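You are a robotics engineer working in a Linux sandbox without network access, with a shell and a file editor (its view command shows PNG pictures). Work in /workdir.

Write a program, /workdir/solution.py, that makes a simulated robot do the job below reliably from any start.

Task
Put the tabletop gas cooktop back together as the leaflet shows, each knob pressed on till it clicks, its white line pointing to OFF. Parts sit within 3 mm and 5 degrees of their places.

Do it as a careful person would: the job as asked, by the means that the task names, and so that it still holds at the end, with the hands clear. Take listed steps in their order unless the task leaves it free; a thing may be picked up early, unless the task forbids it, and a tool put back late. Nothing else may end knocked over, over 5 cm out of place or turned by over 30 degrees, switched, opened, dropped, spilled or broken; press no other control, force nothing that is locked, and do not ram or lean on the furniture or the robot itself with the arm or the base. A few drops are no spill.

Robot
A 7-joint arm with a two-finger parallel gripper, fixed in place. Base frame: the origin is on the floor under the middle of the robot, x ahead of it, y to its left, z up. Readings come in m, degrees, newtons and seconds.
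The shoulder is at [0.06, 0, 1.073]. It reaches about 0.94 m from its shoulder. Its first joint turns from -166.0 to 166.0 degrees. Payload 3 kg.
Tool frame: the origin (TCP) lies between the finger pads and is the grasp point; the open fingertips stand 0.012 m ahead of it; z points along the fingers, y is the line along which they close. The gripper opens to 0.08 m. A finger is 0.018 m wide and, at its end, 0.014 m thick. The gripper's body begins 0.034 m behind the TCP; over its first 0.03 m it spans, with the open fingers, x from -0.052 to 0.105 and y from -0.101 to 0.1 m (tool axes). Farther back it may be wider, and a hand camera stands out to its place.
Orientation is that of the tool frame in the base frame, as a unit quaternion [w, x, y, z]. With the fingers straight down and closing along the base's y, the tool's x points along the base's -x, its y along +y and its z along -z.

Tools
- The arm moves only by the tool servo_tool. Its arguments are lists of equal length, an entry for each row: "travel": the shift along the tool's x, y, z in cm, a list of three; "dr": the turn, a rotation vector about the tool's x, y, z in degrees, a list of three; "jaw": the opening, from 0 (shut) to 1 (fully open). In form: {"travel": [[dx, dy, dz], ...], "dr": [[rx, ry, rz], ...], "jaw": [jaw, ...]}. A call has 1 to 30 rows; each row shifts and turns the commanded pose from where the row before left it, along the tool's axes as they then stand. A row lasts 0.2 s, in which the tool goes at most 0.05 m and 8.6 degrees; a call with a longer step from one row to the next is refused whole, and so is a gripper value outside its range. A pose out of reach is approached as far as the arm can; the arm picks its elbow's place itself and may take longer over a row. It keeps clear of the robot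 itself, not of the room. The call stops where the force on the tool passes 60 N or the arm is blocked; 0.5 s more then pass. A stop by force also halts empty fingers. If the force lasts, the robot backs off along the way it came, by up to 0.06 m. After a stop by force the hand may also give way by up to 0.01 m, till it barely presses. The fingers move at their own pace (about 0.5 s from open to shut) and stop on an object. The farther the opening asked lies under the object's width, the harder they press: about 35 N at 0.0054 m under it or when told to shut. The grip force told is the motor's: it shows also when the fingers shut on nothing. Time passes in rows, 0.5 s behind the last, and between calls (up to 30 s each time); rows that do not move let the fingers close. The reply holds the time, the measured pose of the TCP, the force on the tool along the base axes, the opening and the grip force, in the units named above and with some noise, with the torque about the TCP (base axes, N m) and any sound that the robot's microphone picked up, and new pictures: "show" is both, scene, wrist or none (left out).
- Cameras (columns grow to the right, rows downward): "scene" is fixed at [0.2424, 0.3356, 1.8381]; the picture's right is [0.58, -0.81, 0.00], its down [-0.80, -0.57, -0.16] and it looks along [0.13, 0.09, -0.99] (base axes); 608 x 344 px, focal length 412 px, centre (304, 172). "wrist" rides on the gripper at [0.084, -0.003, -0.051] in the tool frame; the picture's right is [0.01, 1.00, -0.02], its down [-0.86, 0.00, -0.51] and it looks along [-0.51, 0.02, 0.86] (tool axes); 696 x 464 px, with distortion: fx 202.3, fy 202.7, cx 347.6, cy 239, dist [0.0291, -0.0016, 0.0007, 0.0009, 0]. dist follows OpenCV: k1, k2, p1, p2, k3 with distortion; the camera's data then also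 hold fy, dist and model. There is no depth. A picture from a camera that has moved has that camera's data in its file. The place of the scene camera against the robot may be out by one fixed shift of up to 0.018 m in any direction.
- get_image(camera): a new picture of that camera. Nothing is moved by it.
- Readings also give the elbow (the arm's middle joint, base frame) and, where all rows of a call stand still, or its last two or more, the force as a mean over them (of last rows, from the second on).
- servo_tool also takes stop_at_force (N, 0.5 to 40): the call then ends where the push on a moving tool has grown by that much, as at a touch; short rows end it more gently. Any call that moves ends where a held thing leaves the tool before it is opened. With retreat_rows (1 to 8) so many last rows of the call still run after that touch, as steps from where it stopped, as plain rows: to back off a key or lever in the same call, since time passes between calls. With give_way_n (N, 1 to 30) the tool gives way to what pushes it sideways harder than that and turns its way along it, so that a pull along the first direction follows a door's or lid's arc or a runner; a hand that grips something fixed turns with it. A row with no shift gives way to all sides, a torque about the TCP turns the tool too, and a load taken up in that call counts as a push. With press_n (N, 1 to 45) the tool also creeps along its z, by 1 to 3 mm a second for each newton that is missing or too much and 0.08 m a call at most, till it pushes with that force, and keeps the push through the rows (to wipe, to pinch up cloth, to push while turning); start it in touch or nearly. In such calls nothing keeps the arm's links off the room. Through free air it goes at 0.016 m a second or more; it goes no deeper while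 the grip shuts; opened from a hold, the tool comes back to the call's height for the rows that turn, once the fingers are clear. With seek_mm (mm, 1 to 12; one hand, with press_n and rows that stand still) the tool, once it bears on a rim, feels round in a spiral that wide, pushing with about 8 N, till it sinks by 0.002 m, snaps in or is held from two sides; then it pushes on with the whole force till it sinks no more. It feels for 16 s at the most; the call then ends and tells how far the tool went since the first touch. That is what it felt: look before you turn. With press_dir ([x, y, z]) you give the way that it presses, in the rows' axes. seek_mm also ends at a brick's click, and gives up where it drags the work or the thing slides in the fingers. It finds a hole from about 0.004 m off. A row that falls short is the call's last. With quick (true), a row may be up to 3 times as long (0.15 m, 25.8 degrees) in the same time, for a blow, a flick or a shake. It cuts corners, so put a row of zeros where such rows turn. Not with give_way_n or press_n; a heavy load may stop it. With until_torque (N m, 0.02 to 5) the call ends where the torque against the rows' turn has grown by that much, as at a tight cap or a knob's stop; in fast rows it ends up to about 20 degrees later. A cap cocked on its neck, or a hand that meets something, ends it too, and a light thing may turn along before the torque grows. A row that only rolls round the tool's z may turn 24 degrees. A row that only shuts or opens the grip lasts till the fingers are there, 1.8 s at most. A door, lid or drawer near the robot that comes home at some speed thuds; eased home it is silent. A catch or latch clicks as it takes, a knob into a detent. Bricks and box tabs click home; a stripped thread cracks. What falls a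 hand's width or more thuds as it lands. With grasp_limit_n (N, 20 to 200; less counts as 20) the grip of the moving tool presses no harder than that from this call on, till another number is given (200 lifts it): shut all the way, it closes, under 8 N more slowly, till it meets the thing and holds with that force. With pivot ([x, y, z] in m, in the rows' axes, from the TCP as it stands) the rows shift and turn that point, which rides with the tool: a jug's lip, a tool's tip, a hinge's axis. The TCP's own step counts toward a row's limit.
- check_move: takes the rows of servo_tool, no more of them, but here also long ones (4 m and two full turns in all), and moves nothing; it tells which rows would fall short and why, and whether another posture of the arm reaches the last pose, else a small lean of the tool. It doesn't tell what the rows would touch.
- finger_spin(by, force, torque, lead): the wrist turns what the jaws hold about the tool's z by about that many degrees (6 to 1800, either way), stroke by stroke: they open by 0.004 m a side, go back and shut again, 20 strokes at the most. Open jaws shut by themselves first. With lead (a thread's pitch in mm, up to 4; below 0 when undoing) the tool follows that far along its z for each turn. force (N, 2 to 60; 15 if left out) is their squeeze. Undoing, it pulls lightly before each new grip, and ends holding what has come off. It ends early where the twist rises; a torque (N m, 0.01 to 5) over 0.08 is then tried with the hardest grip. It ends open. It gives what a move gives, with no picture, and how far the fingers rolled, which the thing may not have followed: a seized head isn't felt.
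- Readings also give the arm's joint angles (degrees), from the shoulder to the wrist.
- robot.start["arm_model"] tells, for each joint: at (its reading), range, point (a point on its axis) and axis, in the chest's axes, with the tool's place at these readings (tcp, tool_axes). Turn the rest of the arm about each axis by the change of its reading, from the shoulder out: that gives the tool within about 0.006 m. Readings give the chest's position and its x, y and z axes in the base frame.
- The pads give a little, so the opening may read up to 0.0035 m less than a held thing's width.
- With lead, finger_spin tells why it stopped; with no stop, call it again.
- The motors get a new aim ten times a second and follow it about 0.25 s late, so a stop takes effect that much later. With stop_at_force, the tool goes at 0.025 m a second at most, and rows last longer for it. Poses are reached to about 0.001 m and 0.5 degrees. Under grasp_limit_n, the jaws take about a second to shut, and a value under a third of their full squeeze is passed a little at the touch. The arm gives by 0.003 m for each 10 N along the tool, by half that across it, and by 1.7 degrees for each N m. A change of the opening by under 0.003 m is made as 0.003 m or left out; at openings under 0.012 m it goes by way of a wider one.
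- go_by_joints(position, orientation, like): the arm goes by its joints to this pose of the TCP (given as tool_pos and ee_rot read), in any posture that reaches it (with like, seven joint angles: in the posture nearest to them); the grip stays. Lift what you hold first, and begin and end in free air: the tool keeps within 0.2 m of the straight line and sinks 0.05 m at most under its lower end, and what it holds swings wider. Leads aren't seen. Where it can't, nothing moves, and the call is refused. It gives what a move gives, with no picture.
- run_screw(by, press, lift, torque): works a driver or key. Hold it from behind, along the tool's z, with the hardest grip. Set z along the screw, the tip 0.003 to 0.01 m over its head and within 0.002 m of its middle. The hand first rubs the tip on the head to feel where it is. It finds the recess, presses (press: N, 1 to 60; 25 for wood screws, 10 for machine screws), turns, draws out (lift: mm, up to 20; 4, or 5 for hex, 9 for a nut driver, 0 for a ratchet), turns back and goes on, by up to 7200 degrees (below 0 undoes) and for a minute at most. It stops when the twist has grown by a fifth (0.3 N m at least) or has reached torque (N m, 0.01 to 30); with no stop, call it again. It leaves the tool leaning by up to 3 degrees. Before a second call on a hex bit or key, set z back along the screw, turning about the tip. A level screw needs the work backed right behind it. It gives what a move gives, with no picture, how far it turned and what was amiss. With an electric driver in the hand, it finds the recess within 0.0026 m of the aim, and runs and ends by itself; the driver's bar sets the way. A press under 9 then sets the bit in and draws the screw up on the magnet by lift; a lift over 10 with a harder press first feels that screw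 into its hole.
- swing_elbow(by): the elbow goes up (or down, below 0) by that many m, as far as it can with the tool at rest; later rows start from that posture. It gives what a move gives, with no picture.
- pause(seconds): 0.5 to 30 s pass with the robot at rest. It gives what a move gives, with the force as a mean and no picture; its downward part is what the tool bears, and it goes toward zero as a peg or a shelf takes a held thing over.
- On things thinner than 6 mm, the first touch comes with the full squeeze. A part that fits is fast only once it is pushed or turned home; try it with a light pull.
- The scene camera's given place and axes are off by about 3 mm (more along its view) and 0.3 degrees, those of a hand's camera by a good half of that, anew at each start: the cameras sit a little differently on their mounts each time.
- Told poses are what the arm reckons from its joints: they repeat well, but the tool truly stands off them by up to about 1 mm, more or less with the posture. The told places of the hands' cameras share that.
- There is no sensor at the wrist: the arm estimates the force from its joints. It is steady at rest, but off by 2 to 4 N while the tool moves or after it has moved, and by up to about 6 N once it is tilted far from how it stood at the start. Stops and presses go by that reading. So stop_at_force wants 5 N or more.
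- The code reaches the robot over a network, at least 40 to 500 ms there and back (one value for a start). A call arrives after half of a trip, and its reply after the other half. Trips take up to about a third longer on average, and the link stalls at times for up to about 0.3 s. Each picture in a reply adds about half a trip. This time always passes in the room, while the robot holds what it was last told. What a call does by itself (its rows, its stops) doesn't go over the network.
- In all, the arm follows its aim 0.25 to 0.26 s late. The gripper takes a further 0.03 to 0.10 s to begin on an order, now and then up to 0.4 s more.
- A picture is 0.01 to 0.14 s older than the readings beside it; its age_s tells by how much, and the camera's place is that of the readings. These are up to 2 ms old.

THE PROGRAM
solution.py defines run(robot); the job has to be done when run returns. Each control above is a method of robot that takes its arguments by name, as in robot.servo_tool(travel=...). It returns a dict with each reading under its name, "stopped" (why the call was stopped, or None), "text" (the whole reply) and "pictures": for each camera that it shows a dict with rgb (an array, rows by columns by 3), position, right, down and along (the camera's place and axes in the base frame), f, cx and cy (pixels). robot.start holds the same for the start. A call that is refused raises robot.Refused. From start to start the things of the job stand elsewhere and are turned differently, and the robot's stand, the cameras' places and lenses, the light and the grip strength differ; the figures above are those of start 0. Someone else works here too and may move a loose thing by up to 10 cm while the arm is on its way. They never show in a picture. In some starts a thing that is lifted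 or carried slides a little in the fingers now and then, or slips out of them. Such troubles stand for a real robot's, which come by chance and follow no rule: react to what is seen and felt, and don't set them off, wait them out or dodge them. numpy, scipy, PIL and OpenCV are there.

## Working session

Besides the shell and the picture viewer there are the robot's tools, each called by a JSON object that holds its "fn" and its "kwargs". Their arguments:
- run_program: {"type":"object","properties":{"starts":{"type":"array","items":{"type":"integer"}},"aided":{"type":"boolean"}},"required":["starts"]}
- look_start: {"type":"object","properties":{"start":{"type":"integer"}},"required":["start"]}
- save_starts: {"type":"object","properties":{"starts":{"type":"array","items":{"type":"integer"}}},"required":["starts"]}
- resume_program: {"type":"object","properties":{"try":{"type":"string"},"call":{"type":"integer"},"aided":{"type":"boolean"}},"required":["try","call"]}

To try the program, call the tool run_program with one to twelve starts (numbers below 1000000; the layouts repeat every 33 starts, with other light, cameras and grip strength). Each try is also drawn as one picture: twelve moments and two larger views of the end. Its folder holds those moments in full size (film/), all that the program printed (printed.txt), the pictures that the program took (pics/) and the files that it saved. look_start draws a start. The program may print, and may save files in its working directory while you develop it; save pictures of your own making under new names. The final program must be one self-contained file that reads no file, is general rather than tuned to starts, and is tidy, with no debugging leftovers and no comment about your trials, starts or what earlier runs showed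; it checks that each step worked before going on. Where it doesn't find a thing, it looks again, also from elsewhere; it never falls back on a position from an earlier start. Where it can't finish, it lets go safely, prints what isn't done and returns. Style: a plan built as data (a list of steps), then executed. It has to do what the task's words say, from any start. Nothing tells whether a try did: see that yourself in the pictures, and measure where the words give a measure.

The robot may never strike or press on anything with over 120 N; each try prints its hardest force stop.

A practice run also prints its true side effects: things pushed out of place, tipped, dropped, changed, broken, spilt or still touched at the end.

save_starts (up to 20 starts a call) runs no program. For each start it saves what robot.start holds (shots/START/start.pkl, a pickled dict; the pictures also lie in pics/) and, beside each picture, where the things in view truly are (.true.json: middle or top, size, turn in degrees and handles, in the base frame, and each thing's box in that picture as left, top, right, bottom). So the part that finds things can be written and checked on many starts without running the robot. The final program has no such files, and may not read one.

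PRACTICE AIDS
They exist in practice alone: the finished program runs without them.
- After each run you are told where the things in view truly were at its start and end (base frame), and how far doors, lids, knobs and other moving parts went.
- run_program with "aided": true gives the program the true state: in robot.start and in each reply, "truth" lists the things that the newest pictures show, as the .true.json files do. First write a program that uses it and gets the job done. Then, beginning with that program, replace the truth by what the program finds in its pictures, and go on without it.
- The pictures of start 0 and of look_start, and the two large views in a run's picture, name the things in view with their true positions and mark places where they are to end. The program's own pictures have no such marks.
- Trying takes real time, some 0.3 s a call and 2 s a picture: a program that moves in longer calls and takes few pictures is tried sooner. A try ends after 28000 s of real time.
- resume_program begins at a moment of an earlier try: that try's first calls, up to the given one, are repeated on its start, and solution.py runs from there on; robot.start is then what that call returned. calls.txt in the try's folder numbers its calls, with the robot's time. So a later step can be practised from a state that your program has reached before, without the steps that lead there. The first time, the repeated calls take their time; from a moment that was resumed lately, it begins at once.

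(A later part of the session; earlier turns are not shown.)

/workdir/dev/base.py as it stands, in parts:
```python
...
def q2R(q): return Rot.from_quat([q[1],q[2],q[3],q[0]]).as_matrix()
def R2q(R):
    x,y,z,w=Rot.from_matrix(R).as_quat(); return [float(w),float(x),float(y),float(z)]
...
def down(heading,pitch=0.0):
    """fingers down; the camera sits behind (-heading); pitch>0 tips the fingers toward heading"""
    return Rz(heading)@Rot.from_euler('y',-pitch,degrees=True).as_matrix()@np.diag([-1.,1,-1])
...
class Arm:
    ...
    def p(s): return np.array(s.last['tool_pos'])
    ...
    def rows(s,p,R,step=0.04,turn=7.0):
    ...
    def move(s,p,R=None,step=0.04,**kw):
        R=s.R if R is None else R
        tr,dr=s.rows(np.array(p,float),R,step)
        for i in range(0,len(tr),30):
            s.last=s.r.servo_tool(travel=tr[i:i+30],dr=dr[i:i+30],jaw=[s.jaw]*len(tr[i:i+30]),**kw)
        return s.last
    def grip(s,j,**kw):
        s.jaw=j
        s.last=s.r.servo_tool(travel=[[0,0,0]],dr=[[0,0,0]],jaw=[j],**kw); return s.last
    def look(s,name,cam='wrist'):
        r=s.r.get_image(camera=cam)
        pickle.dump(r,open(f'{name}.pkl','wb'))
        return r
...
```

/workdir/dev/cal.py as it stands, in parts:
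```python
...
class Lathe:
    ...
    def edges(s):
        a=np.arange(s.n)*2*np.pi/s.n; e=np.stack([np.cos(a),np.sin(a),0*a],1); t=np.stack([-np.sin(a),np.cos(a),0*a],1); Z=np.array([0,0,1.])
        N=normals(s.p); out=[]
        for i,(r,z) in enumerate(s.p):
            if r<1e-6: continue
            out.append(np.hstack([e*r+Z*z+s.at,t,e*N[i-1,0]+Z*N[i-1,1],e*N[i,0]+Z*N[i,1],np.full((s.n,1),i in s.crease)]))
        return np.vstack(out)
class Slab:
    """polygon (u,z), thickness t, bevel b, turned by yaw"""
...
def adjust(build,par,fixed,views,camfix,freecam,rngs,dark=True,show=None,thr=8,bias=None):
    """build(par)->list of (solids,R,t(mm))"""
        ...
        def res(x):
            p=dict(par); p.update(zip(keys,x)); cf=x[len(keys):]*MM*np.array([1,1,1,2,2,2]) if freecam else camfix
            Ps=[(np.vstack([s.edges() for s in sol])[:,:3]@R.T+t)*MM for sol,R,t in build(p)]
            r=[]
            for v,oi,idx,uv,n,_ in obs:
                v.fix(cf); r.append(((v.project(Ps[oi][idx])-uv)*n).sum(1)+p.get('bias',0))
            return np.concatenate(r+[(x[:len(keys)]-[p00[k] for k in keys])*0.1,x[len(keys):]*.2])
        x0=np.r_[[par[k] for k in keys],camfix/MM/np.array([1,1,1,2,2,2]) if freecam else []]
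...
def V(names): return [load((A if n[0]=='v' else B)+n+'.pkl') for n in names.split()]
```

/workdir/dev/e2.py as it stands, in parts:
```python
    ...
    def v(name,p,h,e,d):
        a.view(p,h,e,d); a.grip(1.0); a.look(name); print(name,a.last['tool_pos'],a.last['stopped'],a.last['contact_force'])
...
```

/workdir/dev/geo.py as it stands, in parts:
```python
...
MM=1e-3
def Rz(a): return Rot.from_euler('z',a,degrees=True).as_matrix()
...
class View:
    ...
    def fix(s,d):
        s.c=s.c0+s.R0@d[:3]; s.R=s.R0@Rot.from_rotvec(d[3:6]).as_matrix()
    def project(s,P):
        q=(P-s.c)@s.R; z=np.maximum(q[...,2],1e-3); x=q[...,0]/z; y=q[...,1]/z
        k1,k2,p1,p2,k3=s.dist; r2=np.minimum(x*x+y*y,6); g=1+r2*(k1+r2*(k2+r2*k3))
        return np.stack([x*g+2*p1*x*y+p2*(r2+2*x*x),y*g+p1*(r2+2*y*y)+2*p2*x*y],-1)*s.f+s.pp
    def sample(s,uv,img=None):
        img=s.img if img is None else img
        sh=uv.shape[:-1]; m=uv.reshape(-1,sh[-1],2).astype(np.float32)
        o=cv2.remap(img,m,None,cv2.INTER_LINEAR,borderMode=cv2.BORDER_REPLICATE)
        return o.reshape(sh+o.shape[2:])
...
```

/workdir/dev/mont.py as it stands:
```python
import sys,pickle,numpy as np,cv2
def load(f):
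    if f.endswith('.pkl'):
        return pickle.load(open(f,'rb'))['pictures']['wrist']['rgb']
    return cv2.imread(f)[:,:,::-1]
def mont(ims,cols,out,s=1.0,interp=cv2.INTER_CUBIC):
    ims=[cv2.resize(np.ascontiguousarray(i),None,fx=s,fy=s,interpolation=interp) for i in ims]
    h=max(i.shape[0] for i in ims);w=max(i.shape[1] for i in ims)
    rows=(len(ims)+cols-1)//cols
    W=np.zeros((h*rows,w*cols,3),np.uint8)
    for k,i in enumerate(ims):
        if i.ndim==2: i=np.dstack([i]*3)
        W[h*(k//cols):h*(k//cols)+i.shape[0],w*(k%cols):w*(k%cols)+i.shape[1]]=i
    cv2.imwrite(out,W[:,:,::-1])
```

View /workdir/pics/a.png

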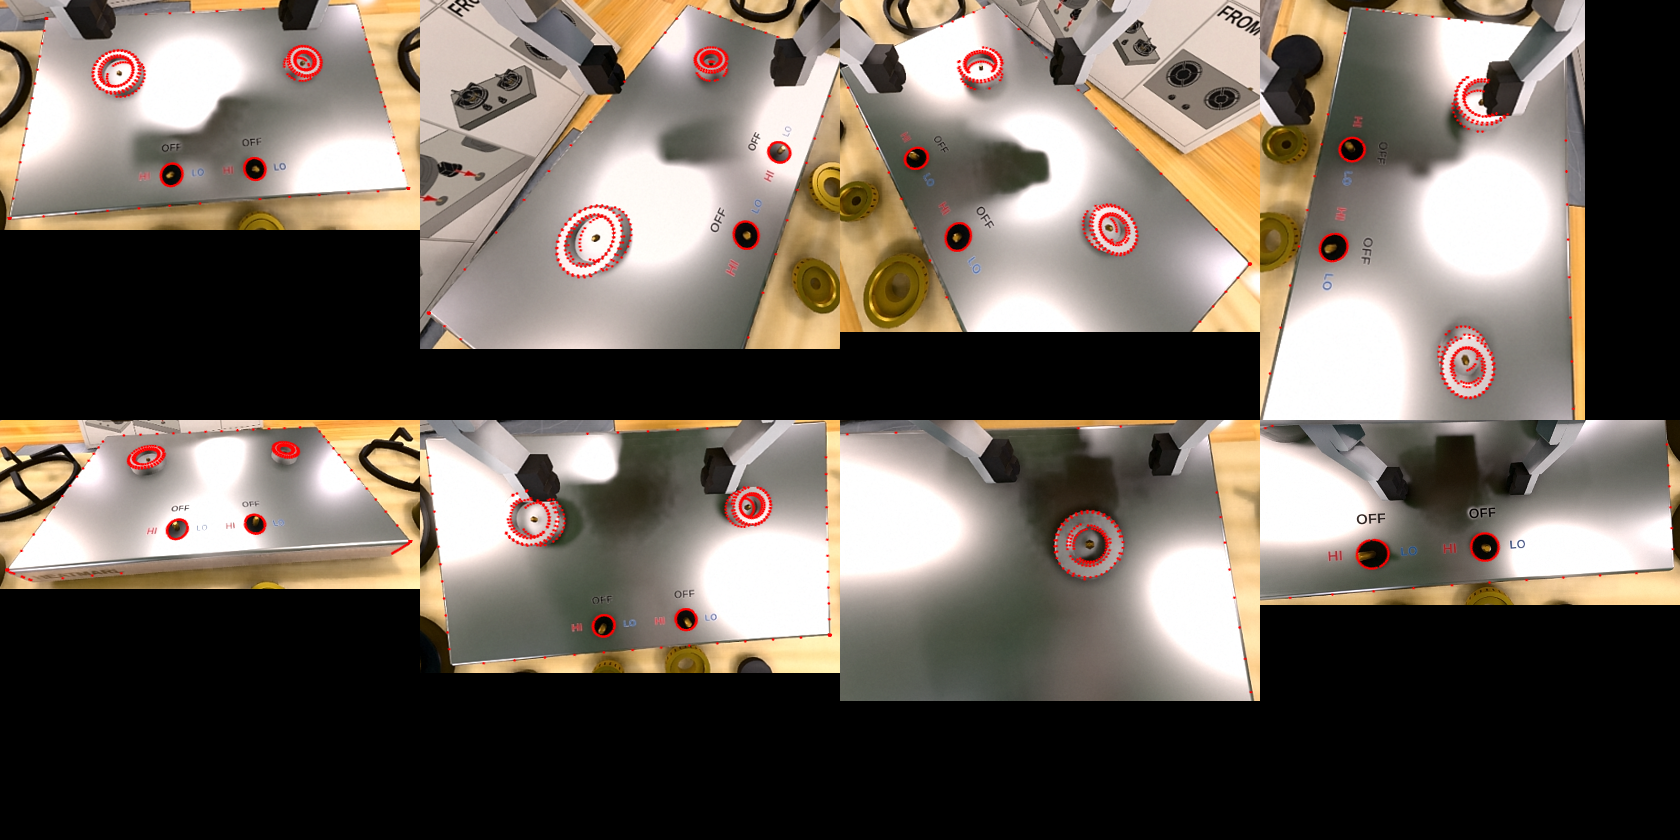

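```bash
cd /workdir/dev; cat > cal2.py <<'EOF'
from cal import *
import sys
_,cf=pickle.load(open('cal1.pkl','rb'))
def pose(p): return Rz(p.get('yaw',0)),np.array([p['x'],p['y'],p['z']])
def bowl(p):
    R,H,r,h=p['R'],p['H'],p['r'],p['h']
    return [([Lathe([(r,0),(R-.5,0),(R,.5),(R,H-.7),(R-.7,H),(R-3,H),(R-3,3),(r+3,3),(r+3,h),(r,h)])],*pose(p))]
def cap(p):
    R,H,r,h,c=p['R'],p['H'],p['r'],p['h'],p['c']
    return [([Lathe([(0,0),(r,0),(r,h),(R,h),(R,H-c),(R-c,H),(0,H)])],*pose(p))]
def head(p):
    R,H,r,h,c=p['R'],p['H'],p['r'],p['h'],p['c']
    return [([Lathe([(p['q'],0),(r,0),(r,h),(R,h),(R,H-c),(R-c,H),(p['s']+p['c2'],H),(p['s'],H-p['c2']),(p['s'],p['f']),(p['q'],p['f'])],crease=(4,5,6,7,9))],*pose(p))]
def sup(p):
    R,r,h,H=p['R'],p['r'],p['h'],p['H']
    ring=Lathe([(r+.5,0),(R-.5,0),(R,.5),(R,h-1),(R-1,h),(r+1,h),(r,h-1),(r,.5)])
    poly=[(p['li'],h-2),(p['lo'],h-2),(p['lt'],H-p['c']),(p['lt']-p['c'],H),(p['a']+1,H),(p['a'],H-1),(p['a'],p['az']),(p['e'],p['ez'])]
    return [([ring]+[Slab(poly,p['t'],45+90*k,b=.7) for k in range(4)],*pose(p))]
def knob(p):
    base=Lathe([(0,0),(p['R']-.5,0),(p['R'],.5),(p['R2'],p['h']),(p['R3'],p['h2']),(0,p['h2'])])
    L,H,c=p['L'],p['H'],p['c']
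    bar=Slab([(-p['L0'],8),(p['L0'],8),(L,H-c),(L-c,H),(c-L,H),(-L,H-c)],p['t'],90,b=c)
    return [([base,bar],*pose(p))]
def run(build,par,fixed,names,out,dark=True):
    vs=V(names); par.setdefault('z',742.3); par['bias']=0
    pk=('x','y','yaw')
    par,_=adjust(build,par,[k for k in par if k not in pk],vs,cf,False,[6],dark)
    par,_=adjust(build,par,fixed+['bias','z'],vs,cf,False,[5,3],dark)
    par,_=adjust(build,par,fixed+['bias'],vs,cf,False,[2,1.5],dark,show=f'../pics/{out}.png')
w=sys.argv[1]
if 'b' in w:
    run(bowl,dict(x=89,y=601,R=64,H=18,r=28,h=6),[],'b00 b01 v9 v0 s0','bl')
    run(bowl,dict(x=616,y=217,R=54,H=18,r=21,h=6),[],'bs00 bs01 v13 v4','bs')
if 'c' in w:
    run(cap,dict(x=168,y=465,R=29,H=15.5,r=21,h=7,c=1),[],'k0 v11 v0 c4','cl')
    run(cap,dict(x=406,y=267,R=22,H=15.5,r=14,h=7,c=1),[],'ks0 v15 v8 h0 v10','cs')
if 'h' in w:
    run(head,dict(x=348,y=341,R=29,H=20,r=17,h=8,c=.7,q=11,s=21.5,c2=1.5,f=11),[],'h0 v10 v8 v4 hs0','hl',False)
    run(head,dict(x=264,y=403,R=22,H=20,r=10,h=8,c=.7,q=4.5,s=14.5,c2=1.5,f=11),[],'hs0 v14 v8 v4 k0','hs',False)
if 's' in w:
    run(sup,dict(x=195,y=743,yaw=-40,R=72.5,r=65.5,h=11,H=52,li=66,lo=72,lt=72,c=3,a=28,az=46,e=62,ez=42,t=6),[],'s0 s1 s2 v12 v5','sl')
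    run(sup,dict(x=710,y=311,yaw=166,R=62.5,r=55.5,h=11,H=52,li=56,lo=62,lt=62,c=3,a=21,az=46,e=52,ez=42,t=6),[],'ss0 ss1 ss2 v16 n10 bs01','ss')
if 'k' in w:
    run(knob,dict(x=705,y=157,yaw=-132,R=17.5,R2=17,h=8,R3=15,h2=11,L0=16.5,L=16.5,H=26,c=1.5,t=12),[],'n10 n11 v18 bs00 bs01 v13','kn')
EOF
OMP_NUM_THREADS=1 python3 cal2.py bch | grep "^{" | sed -n '3~3p' & OMP_NUM_THREADS=1 python3 cal2.py sk | grep "^{" | sed -n '3~3p'; wait
python3 -c "
from mont import *
mont([load(f'../pics/{n}.png')[:420,:1260] for n in ('cl','hl','sl','kn')],1,'../pics/a.png',1)"
```

```text
{'x': 89.45, 'y': 600.5, 'R': 63.96, 'H': 17.27, 'r': 28.49, 'h': 7.59, 'z': 742.5, 'bias': 0.0}
{'x': 615.7, 'y': 216.51, 'R': 53.94, 'H': 17.25, 'r': 21.36, 'h': 7.48, 'z': 742.78, 'bias': 0.0}
{'x': 194.78, 'y': 742.97, 'yaw': -39.88, 'R': 72.49, 'r': 65.55, 'h': 12.46, 'H': 51.3, 'li': 66.69, 'lo': 72.81, 'lt': 72.21, 'c': 3.43, 'a': 25.27, 'az': 45.04, 'e': 63.64, 'ez': 39.25, 't': 6.87, 'z': 743.08, 'bias': 0.0}
{'x': 709.93, 'y': 311.29, 'yaw': 166.09, 'R': 62.67, 'r': 55.75, 'h': 12.56, 'H': 51.39, 'li': 56.71, 'lo': 62.64, 'lt': 62.5, 'c': 3.69, 'a': 18.31, 'az': 45.26, 'e': 53.82, 'ez': 39.48, 't': 6.91, 'z': 742.61, 'bias': 0.0}Traceback (most recent call last):
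  File "/workdir/dev/cal2.py", line 35, in <module>
    run(cap,dict(x=168,y=465,R=29,H=15.5,r=21,h=7,c=1),[],'k0 v11 v0 c4','cl')
    ~~~^^^^^^^^^^^^^^^^^^^^^^^^^^^^^^^^^^^^^^^^^^^^^^^^^^^^^^^^^^^^^^^^^^^^^^^
  File "/workdir/dev/cal2.py", line 29, in run
    par,_=adjust(build,par,fixed+['bias'],vs,cf,False,[2,1.5],dark,show=f'../pics/{out}.png')
          ~~~~~~^^^^^^^^^^^^^^^^^^^^^^^^^^^^^^^^^^^^^^^^^^^^^^^^^^^^^^^^^^^^^^^^^^^^^^^^^^^^^
  File "/workdir/dev/cal.py", line 91, in adjust
    s=least_squares(res,x0,loss='cauchy',f_scale=max(.3,rng/6),max_nfev=12,diff_step=None)
    return func(*args, **kwargs)
    result = trf(vector_fun.fun, vector_fun.jac, x0, f0, J0, lb, ub, ftol, xtol,
                 gtol, max_nfev, x_scale, loss_function, tr_solver,
                 tr_options.copy(), verbose, callback=callback_wrapped)
    return trf_no_bounds(
        fun, jac, x0, f0, J0, ftol, xtol, gtol, max_nfev, x_scale,
        loss_function, tr_solver, tr_options, verbose, callback=callback)
    f_new = fun(x_new)
    self._update_fun()
    ~~~~~~~~~~~~~~~~^^
    self.f = self.fun_wrapped(xp_copy(self.x))
             ~~~~~~~~~~~~~~~~^^^^^^^^^^^^^^^^^
    return np.atleast_1d(self.fun(x))
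                         ~~~~~~~~^^^
    return self.f(x, *self.args, **self.kwargs)
           ~~~~~~^^^^^^^^^^^^^^^^^^^^^^^^^^^^^^
  File "/workdir/dev/cal.py", line 88, in res
    v.fix(cf); r.append(((v.project(Ps[oi][idx])-uv)*n).sum(1)+p.get('bias',0))
                                    ~~~~~~^^^^^
IndexError: index 352 is out of bounds for axis 0 with size 288
Traceback (most recent call last):
  File "/workdir/dev/cal2.py", line 44, in <module>
    run(knob,dict(x=705,y=157,yaw=-132,R=17.5,R2=17,h=8,R3=15,h2=11,L0=16.5,L=16.5,H=26,c=1.5,t=12),[],'n10 n11 v18 bs00 bs01 v13','kn')
    ~~~^^^^^^^^^^^^^^^^^^^^^^^^^^^^^^^^^^^^^^^^^^^^^^^^^^^^^^^^^^^^^^^^^^^^^^^^^^^^^^^^^^^^^^^^^^^^^^^^^^^^^^^^^^^^^^^^^^^^^^^^^^^^^^^^^
  File "/workdir/dev/cal2.py", line 29, in run
    par,_=adjust(build,par,fixed+['bias'],vs,cf,False,[2,1.5],dark,show=f'../pics/{out}.png')
          ~~~~~~^^^^^^^^^^^^^^^^^^^^^^^^^^^^^^^^^^^^^^^^^^^^^^^^^^^^^^^^^^^^^^^^^^^^^^^^^^^^^
  File "/workdir/dev/cal.py", line 91, in adjust
    s=least_squares(res,x0,loss='cauchy',f_scale=max(.3,rng/6),max_nfev=12,diff_step=None)
  File "/workdir/dev/cal.py", line 88, in res
    v.fix(cf); r.append(((v.project(Ps[oi][idx])-uv)*n).sum(1)+p.get('bias',0))
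                                    ~~~~~~^^^^^
IndexError: index 381 is out of bounds for axis 0 with size 378
[ WARN:0@0.006] global loadsave.cpp:275 findDecoder imread_('../pics/cl.png'): can't open/read file: check file path/integrity
Traceback (most recent call last):
  File "<string>", line 3, in <module>
    mont([load(f'../pics/{n}.png')[:420,:1260] for n in ('cl','hl','sl','kn')],1,'../pics/a.png',1)
          ~~~~^^^^^^^^^^^^^^^^^^^^
  File "/workdir/dev/mont.py", line 5, in load
    return cv2.imread(f)[:,:,::-1]
           ~~~~~~~~~~~~~^^^^^^^^^^
TypeError: 'NoneType' object is not subscriptable
```

View /workdir/pics/a.png

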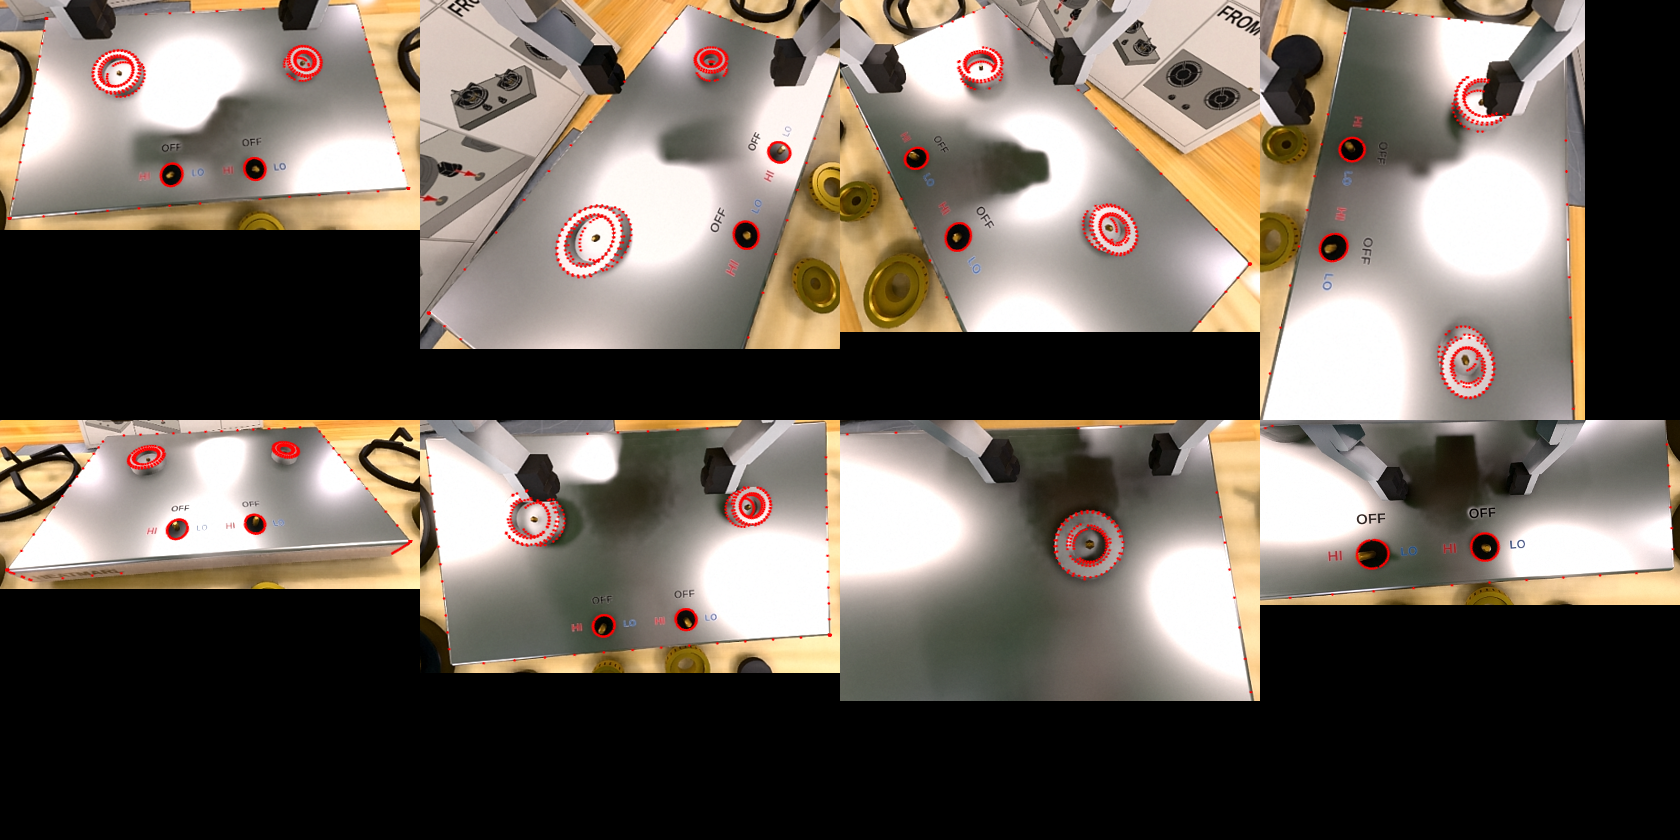

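```bash
cd /workdir/dev; sed -i 's/if r<1e-6: continue/if r==0: continue/; s/\[p00\[k\] for k in keys\])\*0.1/[p00[k] for k in keys])*0.5/' cal.py
(OMP_NUM_THREADS=1 python3 cal2.py ch 2>&1| grep "^{" | sed -n '3~3p') & (OMP_NUM_THREADS=1 python3 cal2.py k 2>&1 | grep "^{" | sed -n '3~3p'); wait
python3 -c "
from mont import *
mont([load(f'../pics/{n}.png')[:420,:1260] for n in ('cl','hl','sl','kn')],1,'../pics/a2.png',0.9)"
```

```text
{'x': 167.7, 'y': 464.91, 'R': 28.91, 'H': 7.54, 'r': 20.04, 'h': 5.87, 'c': -5.72, 'z': 742.15, 'bias': 0.0}
{'x': 405.4, 'y': 266.7, 'R': 21.95, 'H': 13.64, 'r': 13.22, 'h': 6.0, 'c': -0.03, 'z': 742.26, 'bias': 0.0}
{'x': 347.87, 'y': 340.84, 'R': 28.61, 'H': 19.0, 'r': 17.04, 'h': 7.76, 'c': 0.01, 'q': 12.11, 's': 22.0, 'c2': 1.55, 'f': 12.23, 'z': 743.15, 'bias': 0.0}
{'x': 263.43, 'y': 402.64, 'R': 21.67, 'H': 19.98, 'r': 8.23, 'h': 8.46, 'c': 0.13, 'q': 5.03, 's': 14.98, 'c2': 1.55, 'f': 13.2, 'z': 742.32, 'bias': 0.0}
{'x': 705.27, 'y': 156.63, 'yaw': -132.02, 'R': 17.09, 'R2': 16.46, 'h': 9.16, 'R3': 15.08, 'h2': 11.82, 'L0': 15.73, 'L': 15.77, 'H': 26.12, 'c': 1.98, 't': 12.98, 'z': 742.2, 'bias': 0.0}
```

View /workdir/pics/a2.png

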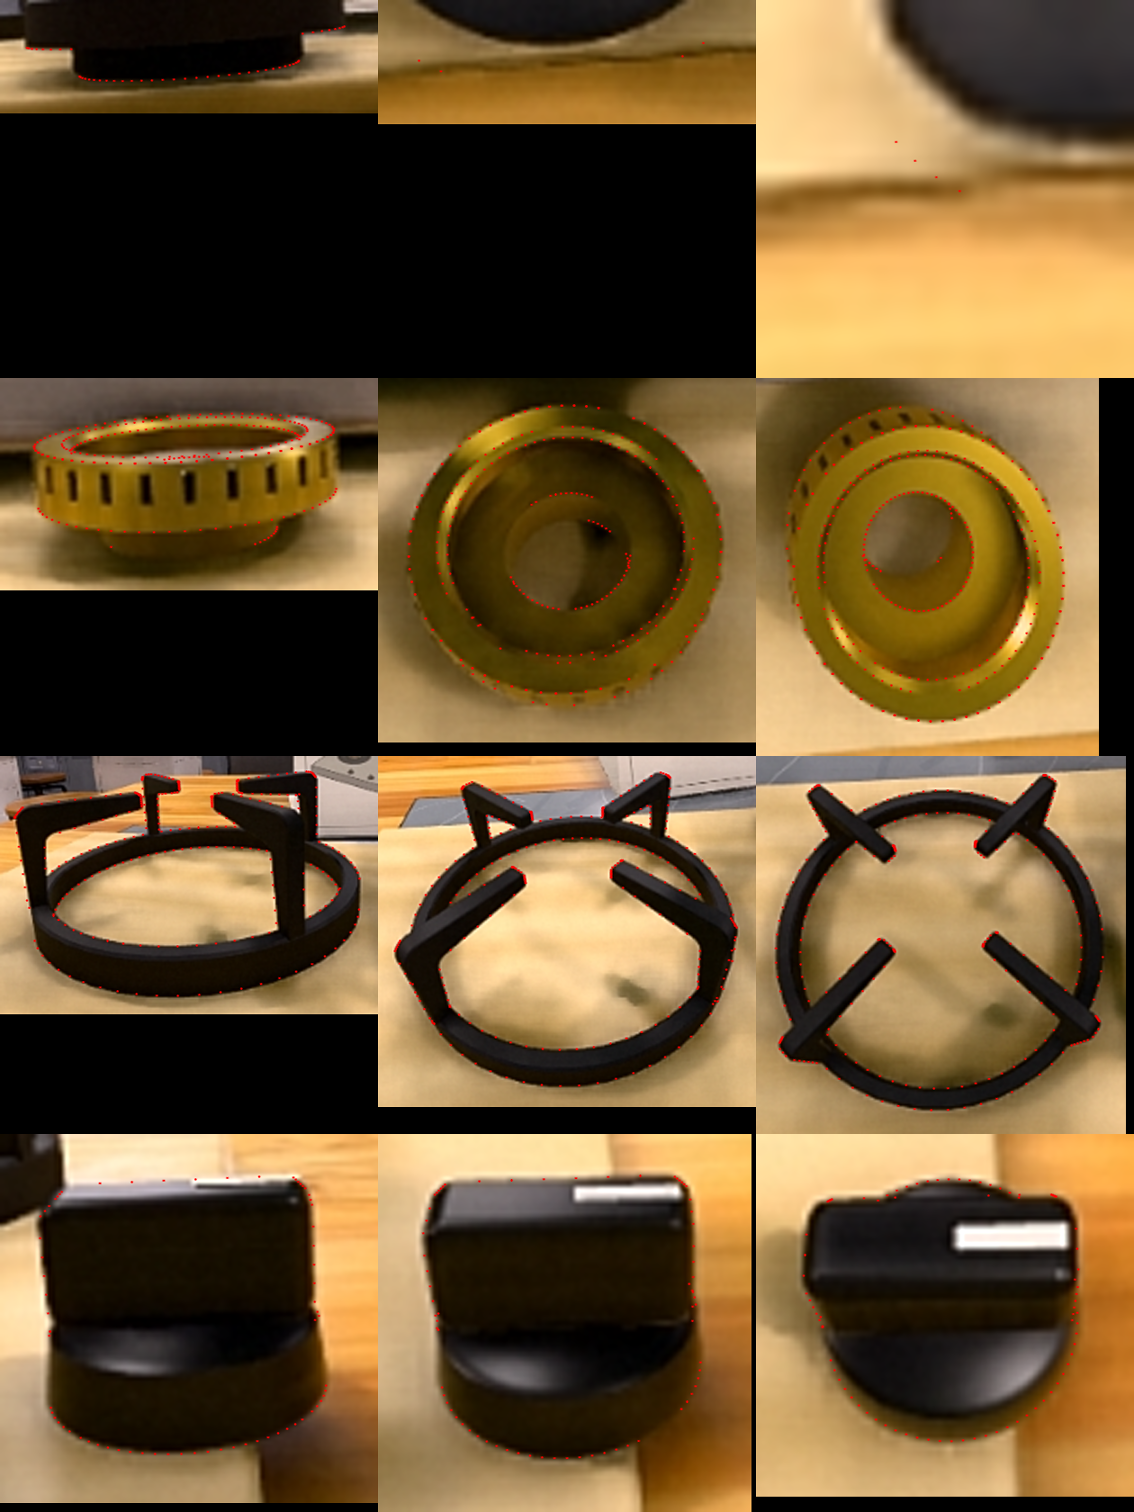

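```bash
cd /workdir; cat > dev/e3.py <<'EOF'
def run(robot):
    a=Arm(robot)
    s=robot.start['pictures']['scene']; print({k:v for k,v in s.items() if k!='rgb'}); print(robot.start['text'])
    a.move([0.45,0.0,1.0],down(0)); print(a.last)
    for pitch in (0,15,30):
        R=down(0,pitch); 
        tr,dr=a.rows(np.array([0.78,0,0.80]),R,step=1,turn=90)
        tr+= [(R.T@[1.0,0,0]).tolist()]*25; dr+=[[0,0,0]]*25
        print(pitch,robot.check_move(travel=tr,dr=dr,jaw=[1]*len(tr)))
    c=s['position']; al=s['along'].copy(); al[2]*=0.35; al/=np.linalg.norm(al)
    H=np.degrees(np.arctan2(al[1],al[0]))
    p=c+al*0.42; p[2]-=0.04
    print(p,H)
    for i,h in enumerate((H-90,H)):
        h=(h+180)%360-180
        try:
            a.last=robot.go_by_joints(position=p.tolist(),orientation=R2q(down(h))); print(a.last['text'])
        except robot.Refused as e: print('refused',e)
        a.grip(1.0); r=a.look(f's{i}','scene'); pickle.dump((r,a.last),open(f's{i}.pkl','wb'))
    for j in (1.0,0.6,0.3,0.0):
        a.grip(j); a.grip(j); print(a.last['width'],a.last['finger_force']); r=a.look('x'); pickle.dump((r,a.last),open(f'f{int(j*10)}.pkl','wb'))
        r=a.look('x','scene'); pickle.dump((r,a.last),open(f'g{int(j*10)}.pkl','wb'))
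EOF
cat dev/base.py dev/e3.py > solution.py; cat shots/9/pics/000_scene.json
```

```text
{"position": [0.5268, -0.4042, 1.4076], "right": [0.9657, 0.2595, 0.0], "down": [0.1617, -0.6017, -0.7822], "along": [-0.203, 0.7554, -0.623], "f": 362.2, "cx": 304.0, "cy": 172.0, "age_s": 0.045}
```

{"fn": "run_program", "kwargs": {"starts": [9]}}

```text
start 9: the program ran to its end; ended at 28 s after 26 calls; force stops 0; side effects: none; picture: runs/005_start9/film.png
truly, at the start (base frame, m): large drip bowl middle [0.066, 0.577, 0.758], turned -40.0 degrees; large burner head middle [0.135, 0.446, 0.759], turned -113.0 degrees; large burner cap middle [0.321, 0.303, 0.757], turned 123.0 degrees; large pan support middle [0.171, 0.72, 0.775], turned -40.0 degrees; small drip bowl middle [0.603, 0.092, 0.758], turned 43.0 degrees; small burner head middle [0.411, 0.234, 0.759], turned 159.0 degrees; small burner cap middle [0.27, 0.349, 0.757], turned -153.0 degrees; small pan support middle [0.689, 0.355, 0.775], turned -77.0 degrees; cooktop knob middle [-0.008, 0.673, 0.762], turned 172.0 degrees; cooktop knob middle [0.621, 0.248, 0.762], turned 41.0 degrees
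truly, at the end (base frame, m): large drip bowl middle [0.066, 0.577, 0.758], turned -40.0 degrees; large burner head middle [0.135, 0.446, 0.759], turned -113.0 degrees; large burner cap middle [0.321, 0.303, 0.757], turned 123.0 degrees; large pan support middle [0.171, 0.72, 0.775], turned -40.0 degrees; small drip bowl middle [0.603, 0.092, 0.758], turned 43.0 degrees; small burner head middle [0.411, 0.234, 0.759], turned 159.0 degrees; small burner cap middle [0.27, 0.349, 0.757], turned -153.0 degrees; small pan support middle [0.689, 0.355, 0.775], turned -77.0 degrees; cooktop knob middle [-0.008, 0.673, 0.762], turned 172.0 degrees; cooktop knob middle [0.621, 0.248, 0.762], turned 41.0 degrees
ce': [-1.2, -2.0, 1.7], 'ft_torque': [0.27, -0.19, 0.04], 'width': 0.08, 'finger_force': 0.0, 'joint angles': [27.7, -24.8, -28.2, 152.7, -14.5, 50.4, 10.9], 'elbow': [0.0191, -0.0649, 1.3899], "joints allow a turn about the tool's z of": [120.0, -250.0], 'chest position': [-0.0001, 0.0, 1.073], 'chest axes': [[1.0, 0.0, 0.0001], [0.0, 1.0, 0.0], [-0.0001, 0.0, 1.0]], 'pictures': {}}
0 {'stopped': None, 'text': 'would fall short: row 10, 11, 12, 13, 14, 15, 16, 17, 18, 19, 20, 21, 22, 23, 24, 25, 26 (row 10: the arm is stretched; short by 0.006 m and 0.0 degrees; no clear posture reaches the last pose from here)', 'would fall short': 'row 10, 11, 12, 13, 14, 15, 16, 17, 18, 19, 20, 21, 22, 23, 24, 25, 26 (row 10: the arm is stretched; short by 0.006 m and 0.0 degrees; no clear posture reaches the last pose from here)', 'pictures': {}}
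15 {'stopped': None, 'text': 'would fall short: row 15, 16, 17, 18, 19, 20, 21, 22, 23, 24, 25, 26 (row 15: the arm is stretched; short by 0.01 m and 0.0 degrees; no clear posture reaches the last pose from here)', 'would fall short': 'row 15, 16, 17, 18, 19, 20, 21, 22, 23, 24, 25, 26 (row 15: the arm is stretched; short by 0.01 m and 0.0 degrees; no clear posture reaches the last pose from here)', 'pictures': {}}
30 {'stopped': None, 'text': 'would fall short: row 18, 19, 20, 21, 22, 23, 24, 25, 26 (row 18: the arm is stretched; short by 0.006 m and 0.0 degrees; no clear posture reaches the last pose from here)', 'would fall short': 'row 18, 19, 20, 21, 22, 23, 24, 25, 26 (row 18: the arm is stretched; short by 0.006 m and 0.0 degrees; no clear posture reaches the last pose from here)', 'pictures': {}}
[ 0.42180318 -0.0134877   1.25481893] 105.04182807997685
t: 7.1
tool_pos: [0.4215, -0.0136, 1.255]
ee_rot: [0.0, -0.129, 0.992, -0.002]
contact_force: [-0.2, -1.5, 0.7]
ft_torque: [0.27, -0.04, -0.11]
width: 0.08
finger_force: 0.1
joint angles: [-7.0, -34.5, 3.4, 124.5, 1.8, 89.9, -18.9]
elbow: [-0.0501, 0.018, 1.3799]
chest position: [-0.0001, 0.0, 1.073]
chest axes: [[1.0, 0.0, 0.0], [0.0, 1.0, 0.0001], [0.0, -0.0001, 1.0]]
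t: 11.4
tool_pos: [0.4219, -0.0136, 1.2548]
ee_rot: [0.002, 0.793, -0.609, 0.0]
contact_force: [-1.1, -1.4, 1.9]
ft_torque: [0.16, -0.23, -0.02]
width: 0.08
finger_force: 0.0
joint angles: [43.3, -41.9, -29.5, 123.5, -19.5, 94.4, -86.1]
elbow: [-0.0268, -0.1381, 1.3561]
chest position: [0.0, 0.0, 1.073]
chest axes: [[1.0, 0.0, 0.0], [0.0, 1.0, 0.0], [0.0, 0.0, 1.0]]
0.08 0.1
0.048 0.1
0.024 0.2
0.0 48.1
```

```bash
cd /workdir/dev; python3 -c "
from geo import *
from mont import mont
from base import q2R
R='../runs/005_start9/'
ims=[]
for n,ax in (('s0',0),('s1',1),('g0',1)):
    r,l=pickle.load(open(R+n+'.pkl','rb')); v=View(r['pictures']['scene'])
    Rt=q2R(l['ee_rot']); p=np.array(l['tool_pos'])
    A,Z=np.meshgrid(np.arange(-130,130,.4),np.arange(-150,40,.4))
    P=np.zeros(A.shape+(3,)); P[...,ax]=A; P[...,2]=Z
    im=v.sample(v.project(P*MM@Rt.T+p),v.rgb).copy()
    for x in range(-120,121,20): cv2.line(im,(int((x+130)*2.5),0),(int((x+130)*2.5),560),(0,255,0) if x else (255,0,0),1)
    for y in range(-140,41,20): cv2.line(im,(0,int((y+150)*2.5)),(920,int((y+150)*2.5)),(0,255,0) if y else (255,0,0),1)
    ims.append(im)
for n in ('f10','f3','f0'):
    r,l=pickle.load(open(R+n+'.pkl','rb')); v=View(r['pictures']['wrist'])
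    Rt=q2R(l['ee_rot']); p=np.array(l['tool_pos'])
    w=l['width']*500
    A,Z=np.meshgrid(np.arange(-20,45,.1)+w,np.arange(-30,17.5,.1))
    P=np.zeros(A.shape+(3,)); P[...,1]=A; P[...,2]=Z; P[...,0]=9
    im=v.sample(v.project(P*MM@Rt.T+p),v.rgb).copy(); im=(255*(im/255.)**.6).astype(np.uint8)
    for x in range(-20,45,10): cv2.line(im,(int((x+20)*10),0),(int((x+20)*10),560),(0,255,0) if x else (255,0,0),1)
    for y in range(-30,20,10): cv2.line(im,(0,int((y+30)*10)),(920,int((y+30)*10)),(0,255,0) if y else (255,0,0),1)
    ims.append(im)
mont(ims,3,'../pics/a.png',0.9)
"
```

```text
(no output)
```

View /workdir/pics/a.png

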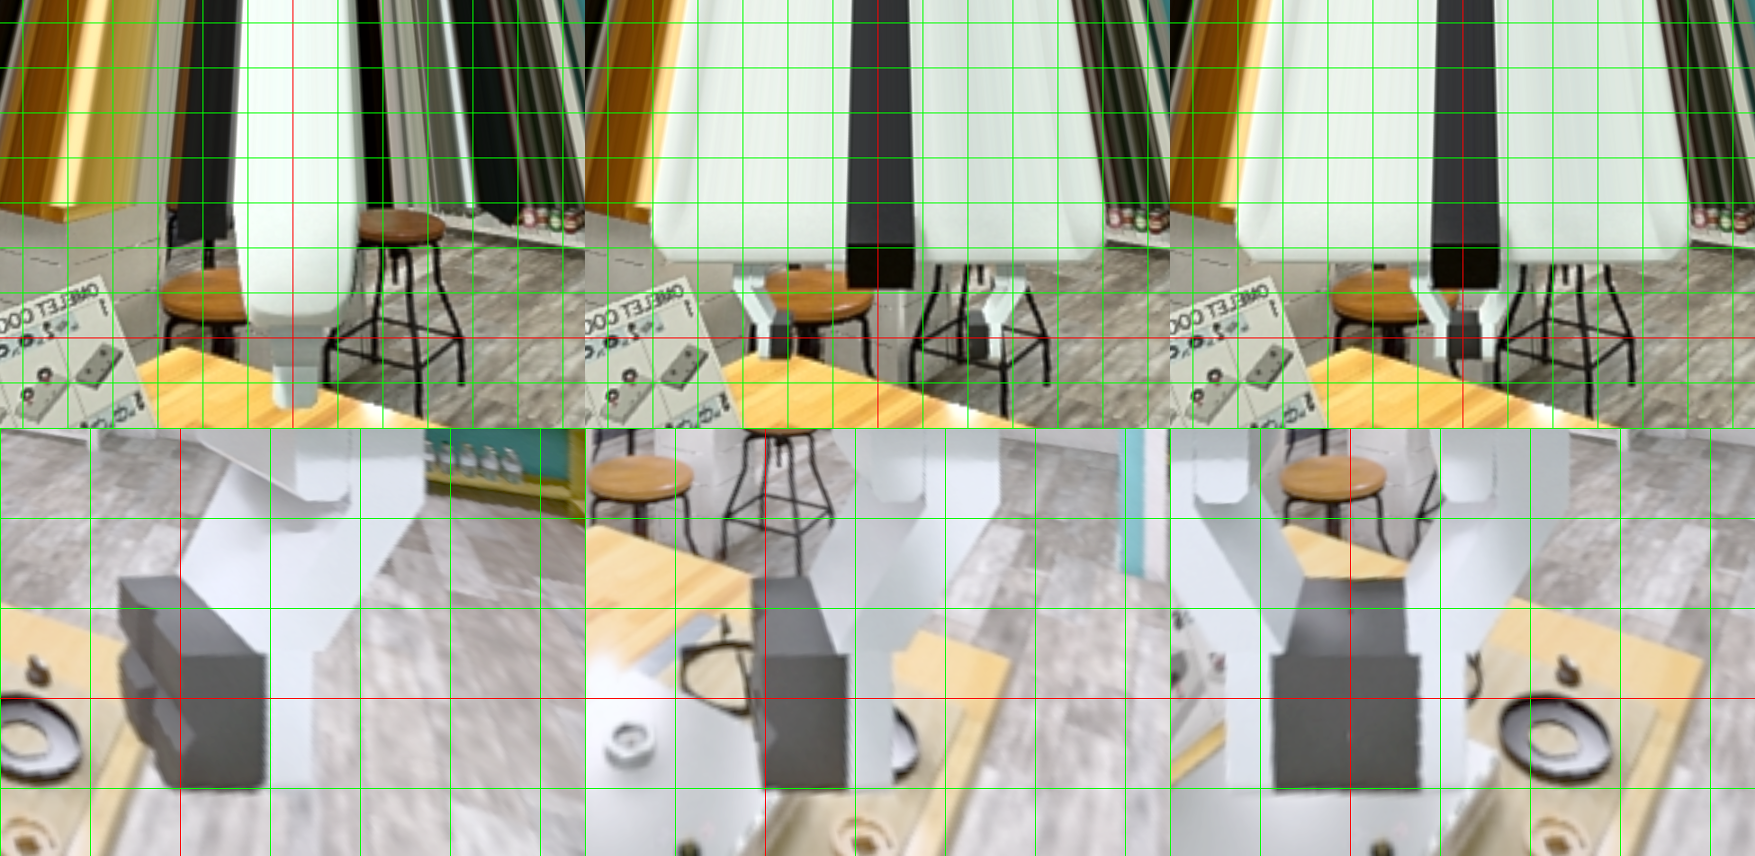

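```bash
cd /workdir/dev; cat > cal3.py <<'EOF'
from cal import *
par,cf=pickle.load(open('cal1.pkl','rb'))
def cup(R,r,h,c,c2,at): return Lathe([(r,0),(R,0),(R,h-c),(R-c,h),(r+c2,h),(r,h-c2)],at,crease=(2,3,4,5),n=36)
def build(p):
    R=Rz(p['yaw']); t=np.array([p['x'],p['y'],p['z']])
    sol=[Lathe([(0,0),(p['dr'],0),(p['dr2'],p['dh']),(0,p['dh'])],(s*45,p['sy']),n=48) for s in(-1,1)]
    sol+=[Lathe([(0,0),(p['sr'],0),(p['sr'],p['sh']-p['sc']),(p['st'],p['sh']),(0,p['sh'])],(s*45,p['sy']),n=16,crease=(3,)) for s in(-1,1)]
    sol+=[cup(27,18,16,1.5,1.5,(-105,30)),cup(20,11,16,1.5,1.5,(115,30))]
    return [(sol,R,t)]
p=dict(x=417.0,y=501.7,z=792.5,yaw=-39.83,dr=11.4,dr2=11.2,dh=1.5,sy=-88,sr=3,sh=14,sc=1.5,st=2)
views=V('st2 v7 v8 st0 c1 c2 c3 c5 cs2 v5 v6 cs0 cs1 h0 hs0')
p,cf=adjust(build,p,[],views,cf,False,[3,2],dark=False)
p,cf=adjust(build,p,[],views,cf,True,[1.5,1.2],dark=False)
def rect(v,T,t,xs,zs,f):
    v.fix(cf); A_,B_=np.meshgrid(xs,zs); return v.sample(v.project((f(A_,B_)@T.T+t)*MM),v.rgb).copy()
def grid(im,xs,zs,st):
    for i,x in enumerate(xs):
        if abs(x/st-round(x/st))<1e-3: im[::2,i]=(0,255,0) if abs(x)>1e-3 else (255,0,0)
    for i,x in enumerate(zs):
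        if abs(x/st-round(x/st))<1e-3: im[i,::2]=(0,255,0) if abs(x)>1e-3 else (255,0,0)
    return im
T=Rz(p['yaw']);t=np.array([p['x'],p['y'],p['z']]);ims=[]
xs=np.arange(-20,20,.1);zs=np.arange(25,-10,-.1)
ims.append(grid(rect(V('st0')[0],T,t,xs,zs,lambda a,b:np.stack([a-45,0*a-88,b],-1)),xs,zs,5))
ims.append(grid(rect(V('h0')[0],T,t,xs,zs,lambda a,b:np.stack([a+45,0*a-88,b],-1)),xs,zs,5))
xs=np.arange(-10,10,.05);zs=np.arange(9,-9,-.05)
ims.append(grid(rect(V('st2')[0],T,t,xs,zs,lambda a,b:np.stack([a+45,b-88,0*a+p['sh']],-1)),xs,zs,5))
xs=np.arange(-20,20,.1);zs=np.arange(18,-18,-.1)
ims.append(grid(rect(V('v18')[0],Rz(-132),np.array([705.27,156.63,742.2]),xs,zs,lambda a,b:np.stack([a,b,0*a+26],-1)),xs,zs,5))
xs=np.arange(-40,40,.2);zs=np.arange(30,-10,-.2)
ims.append(grid(rect(V('k0')[0],T,np.array([167.7,464.9,742.3]),xs,zs,lambda a,b:np.stack([a,0*a,b],-1)),xs,zs,5))
xs=np.arange(-40,40,.2);zs=np.arange(10,-60,-.2)
ims.append(grid(rect(V('k0')[0],T,t,xs,zs,lambda a,b:np.stack([a-200,0*a-120,b],-1)),xs,zs,10))
mont(ims,3,'../pics/a.png',1)
EOF
python3 cal3.py | grep -E "^(\{|cam)"
cat > leaf.py <<'EOF'
from geo import *
from mont import mont
import json
ims=[]
for i in range(12):
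    d=pickle.load(open(f'../shots/{i}/start.pkl','rb')); v=View(d['pictures']['scene'])
    th=json.load(open(f'../shots/{i}/pics/000_scene.true.json'))['things']
    print(i,[ (t['name'][:14],round(float(np.hypot(t['centre'][0]-.06,t['centre'][1])),2)) for t in th if np.hypot(t['centre'][0]-.06,t['centre'][1])>.76])
EOF
python3 leaf.py
```

```text
{'x': 417.05, 'y': 501.73, 'z': 792.59, 'yaw': -39.84, 'dr': 11.28, 'dr2': 11.44, 'dh': 1.79, 'sy': -87.97, 'sr': 2.9, 'sh': 13.53, 'sc': 1.46, 'st': 2.91}
cam [-0.28, -1.16, -2.43, -4.78, -1.33, -0.79]
{'x': 417.11, 'y': 501.76, 'z': 792.58, 'yaw': -39.83, 'dr': 11.27, 'dr2': 11.42, 'dh': 1.94, 'sy': -87.95, 'sr': 3.09, 'sh': 13.27, 'sc': 1.68, 'st': 2.99}
cam [-0.27, -0.93, -2.33, -3.64, -1.48, -1.21]
0 [('large pan supp', 0.81)]
1 [('large pan supp', 0.88), ('small pan supp', 0.87), ('cooktop knob', 0.81)]
2 [('large pan supp', 0.78), ('small pan supp', 0.84), ('cooktop knob', 0.76)]
3 []
4 [('large pan supp', 0.81), ('small pan supp', 0.78), ('cooktop knob', 0.77)]
5 [('large pan supp', 0.8), ('small pan supp', 0.81)]
6 [('large pan supp', 0.86), ('small pan supp', 0.88), ('cooktop knob', 0.78)]
7 [('large pan supp', 0.78)]
8 [('large pan supp', 0.88), ('small pan supp', 0.87), ('cooktop knob', 0.89), ('tabletop gas c', 0.76)]
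9 []
10 [('large pan supp', 0.9), ('small pan supp', 0.9), ('cooktop knob', 0.78)]
11 [('large pan supp', 0.78), ('small pan supp', 0.77)]
```

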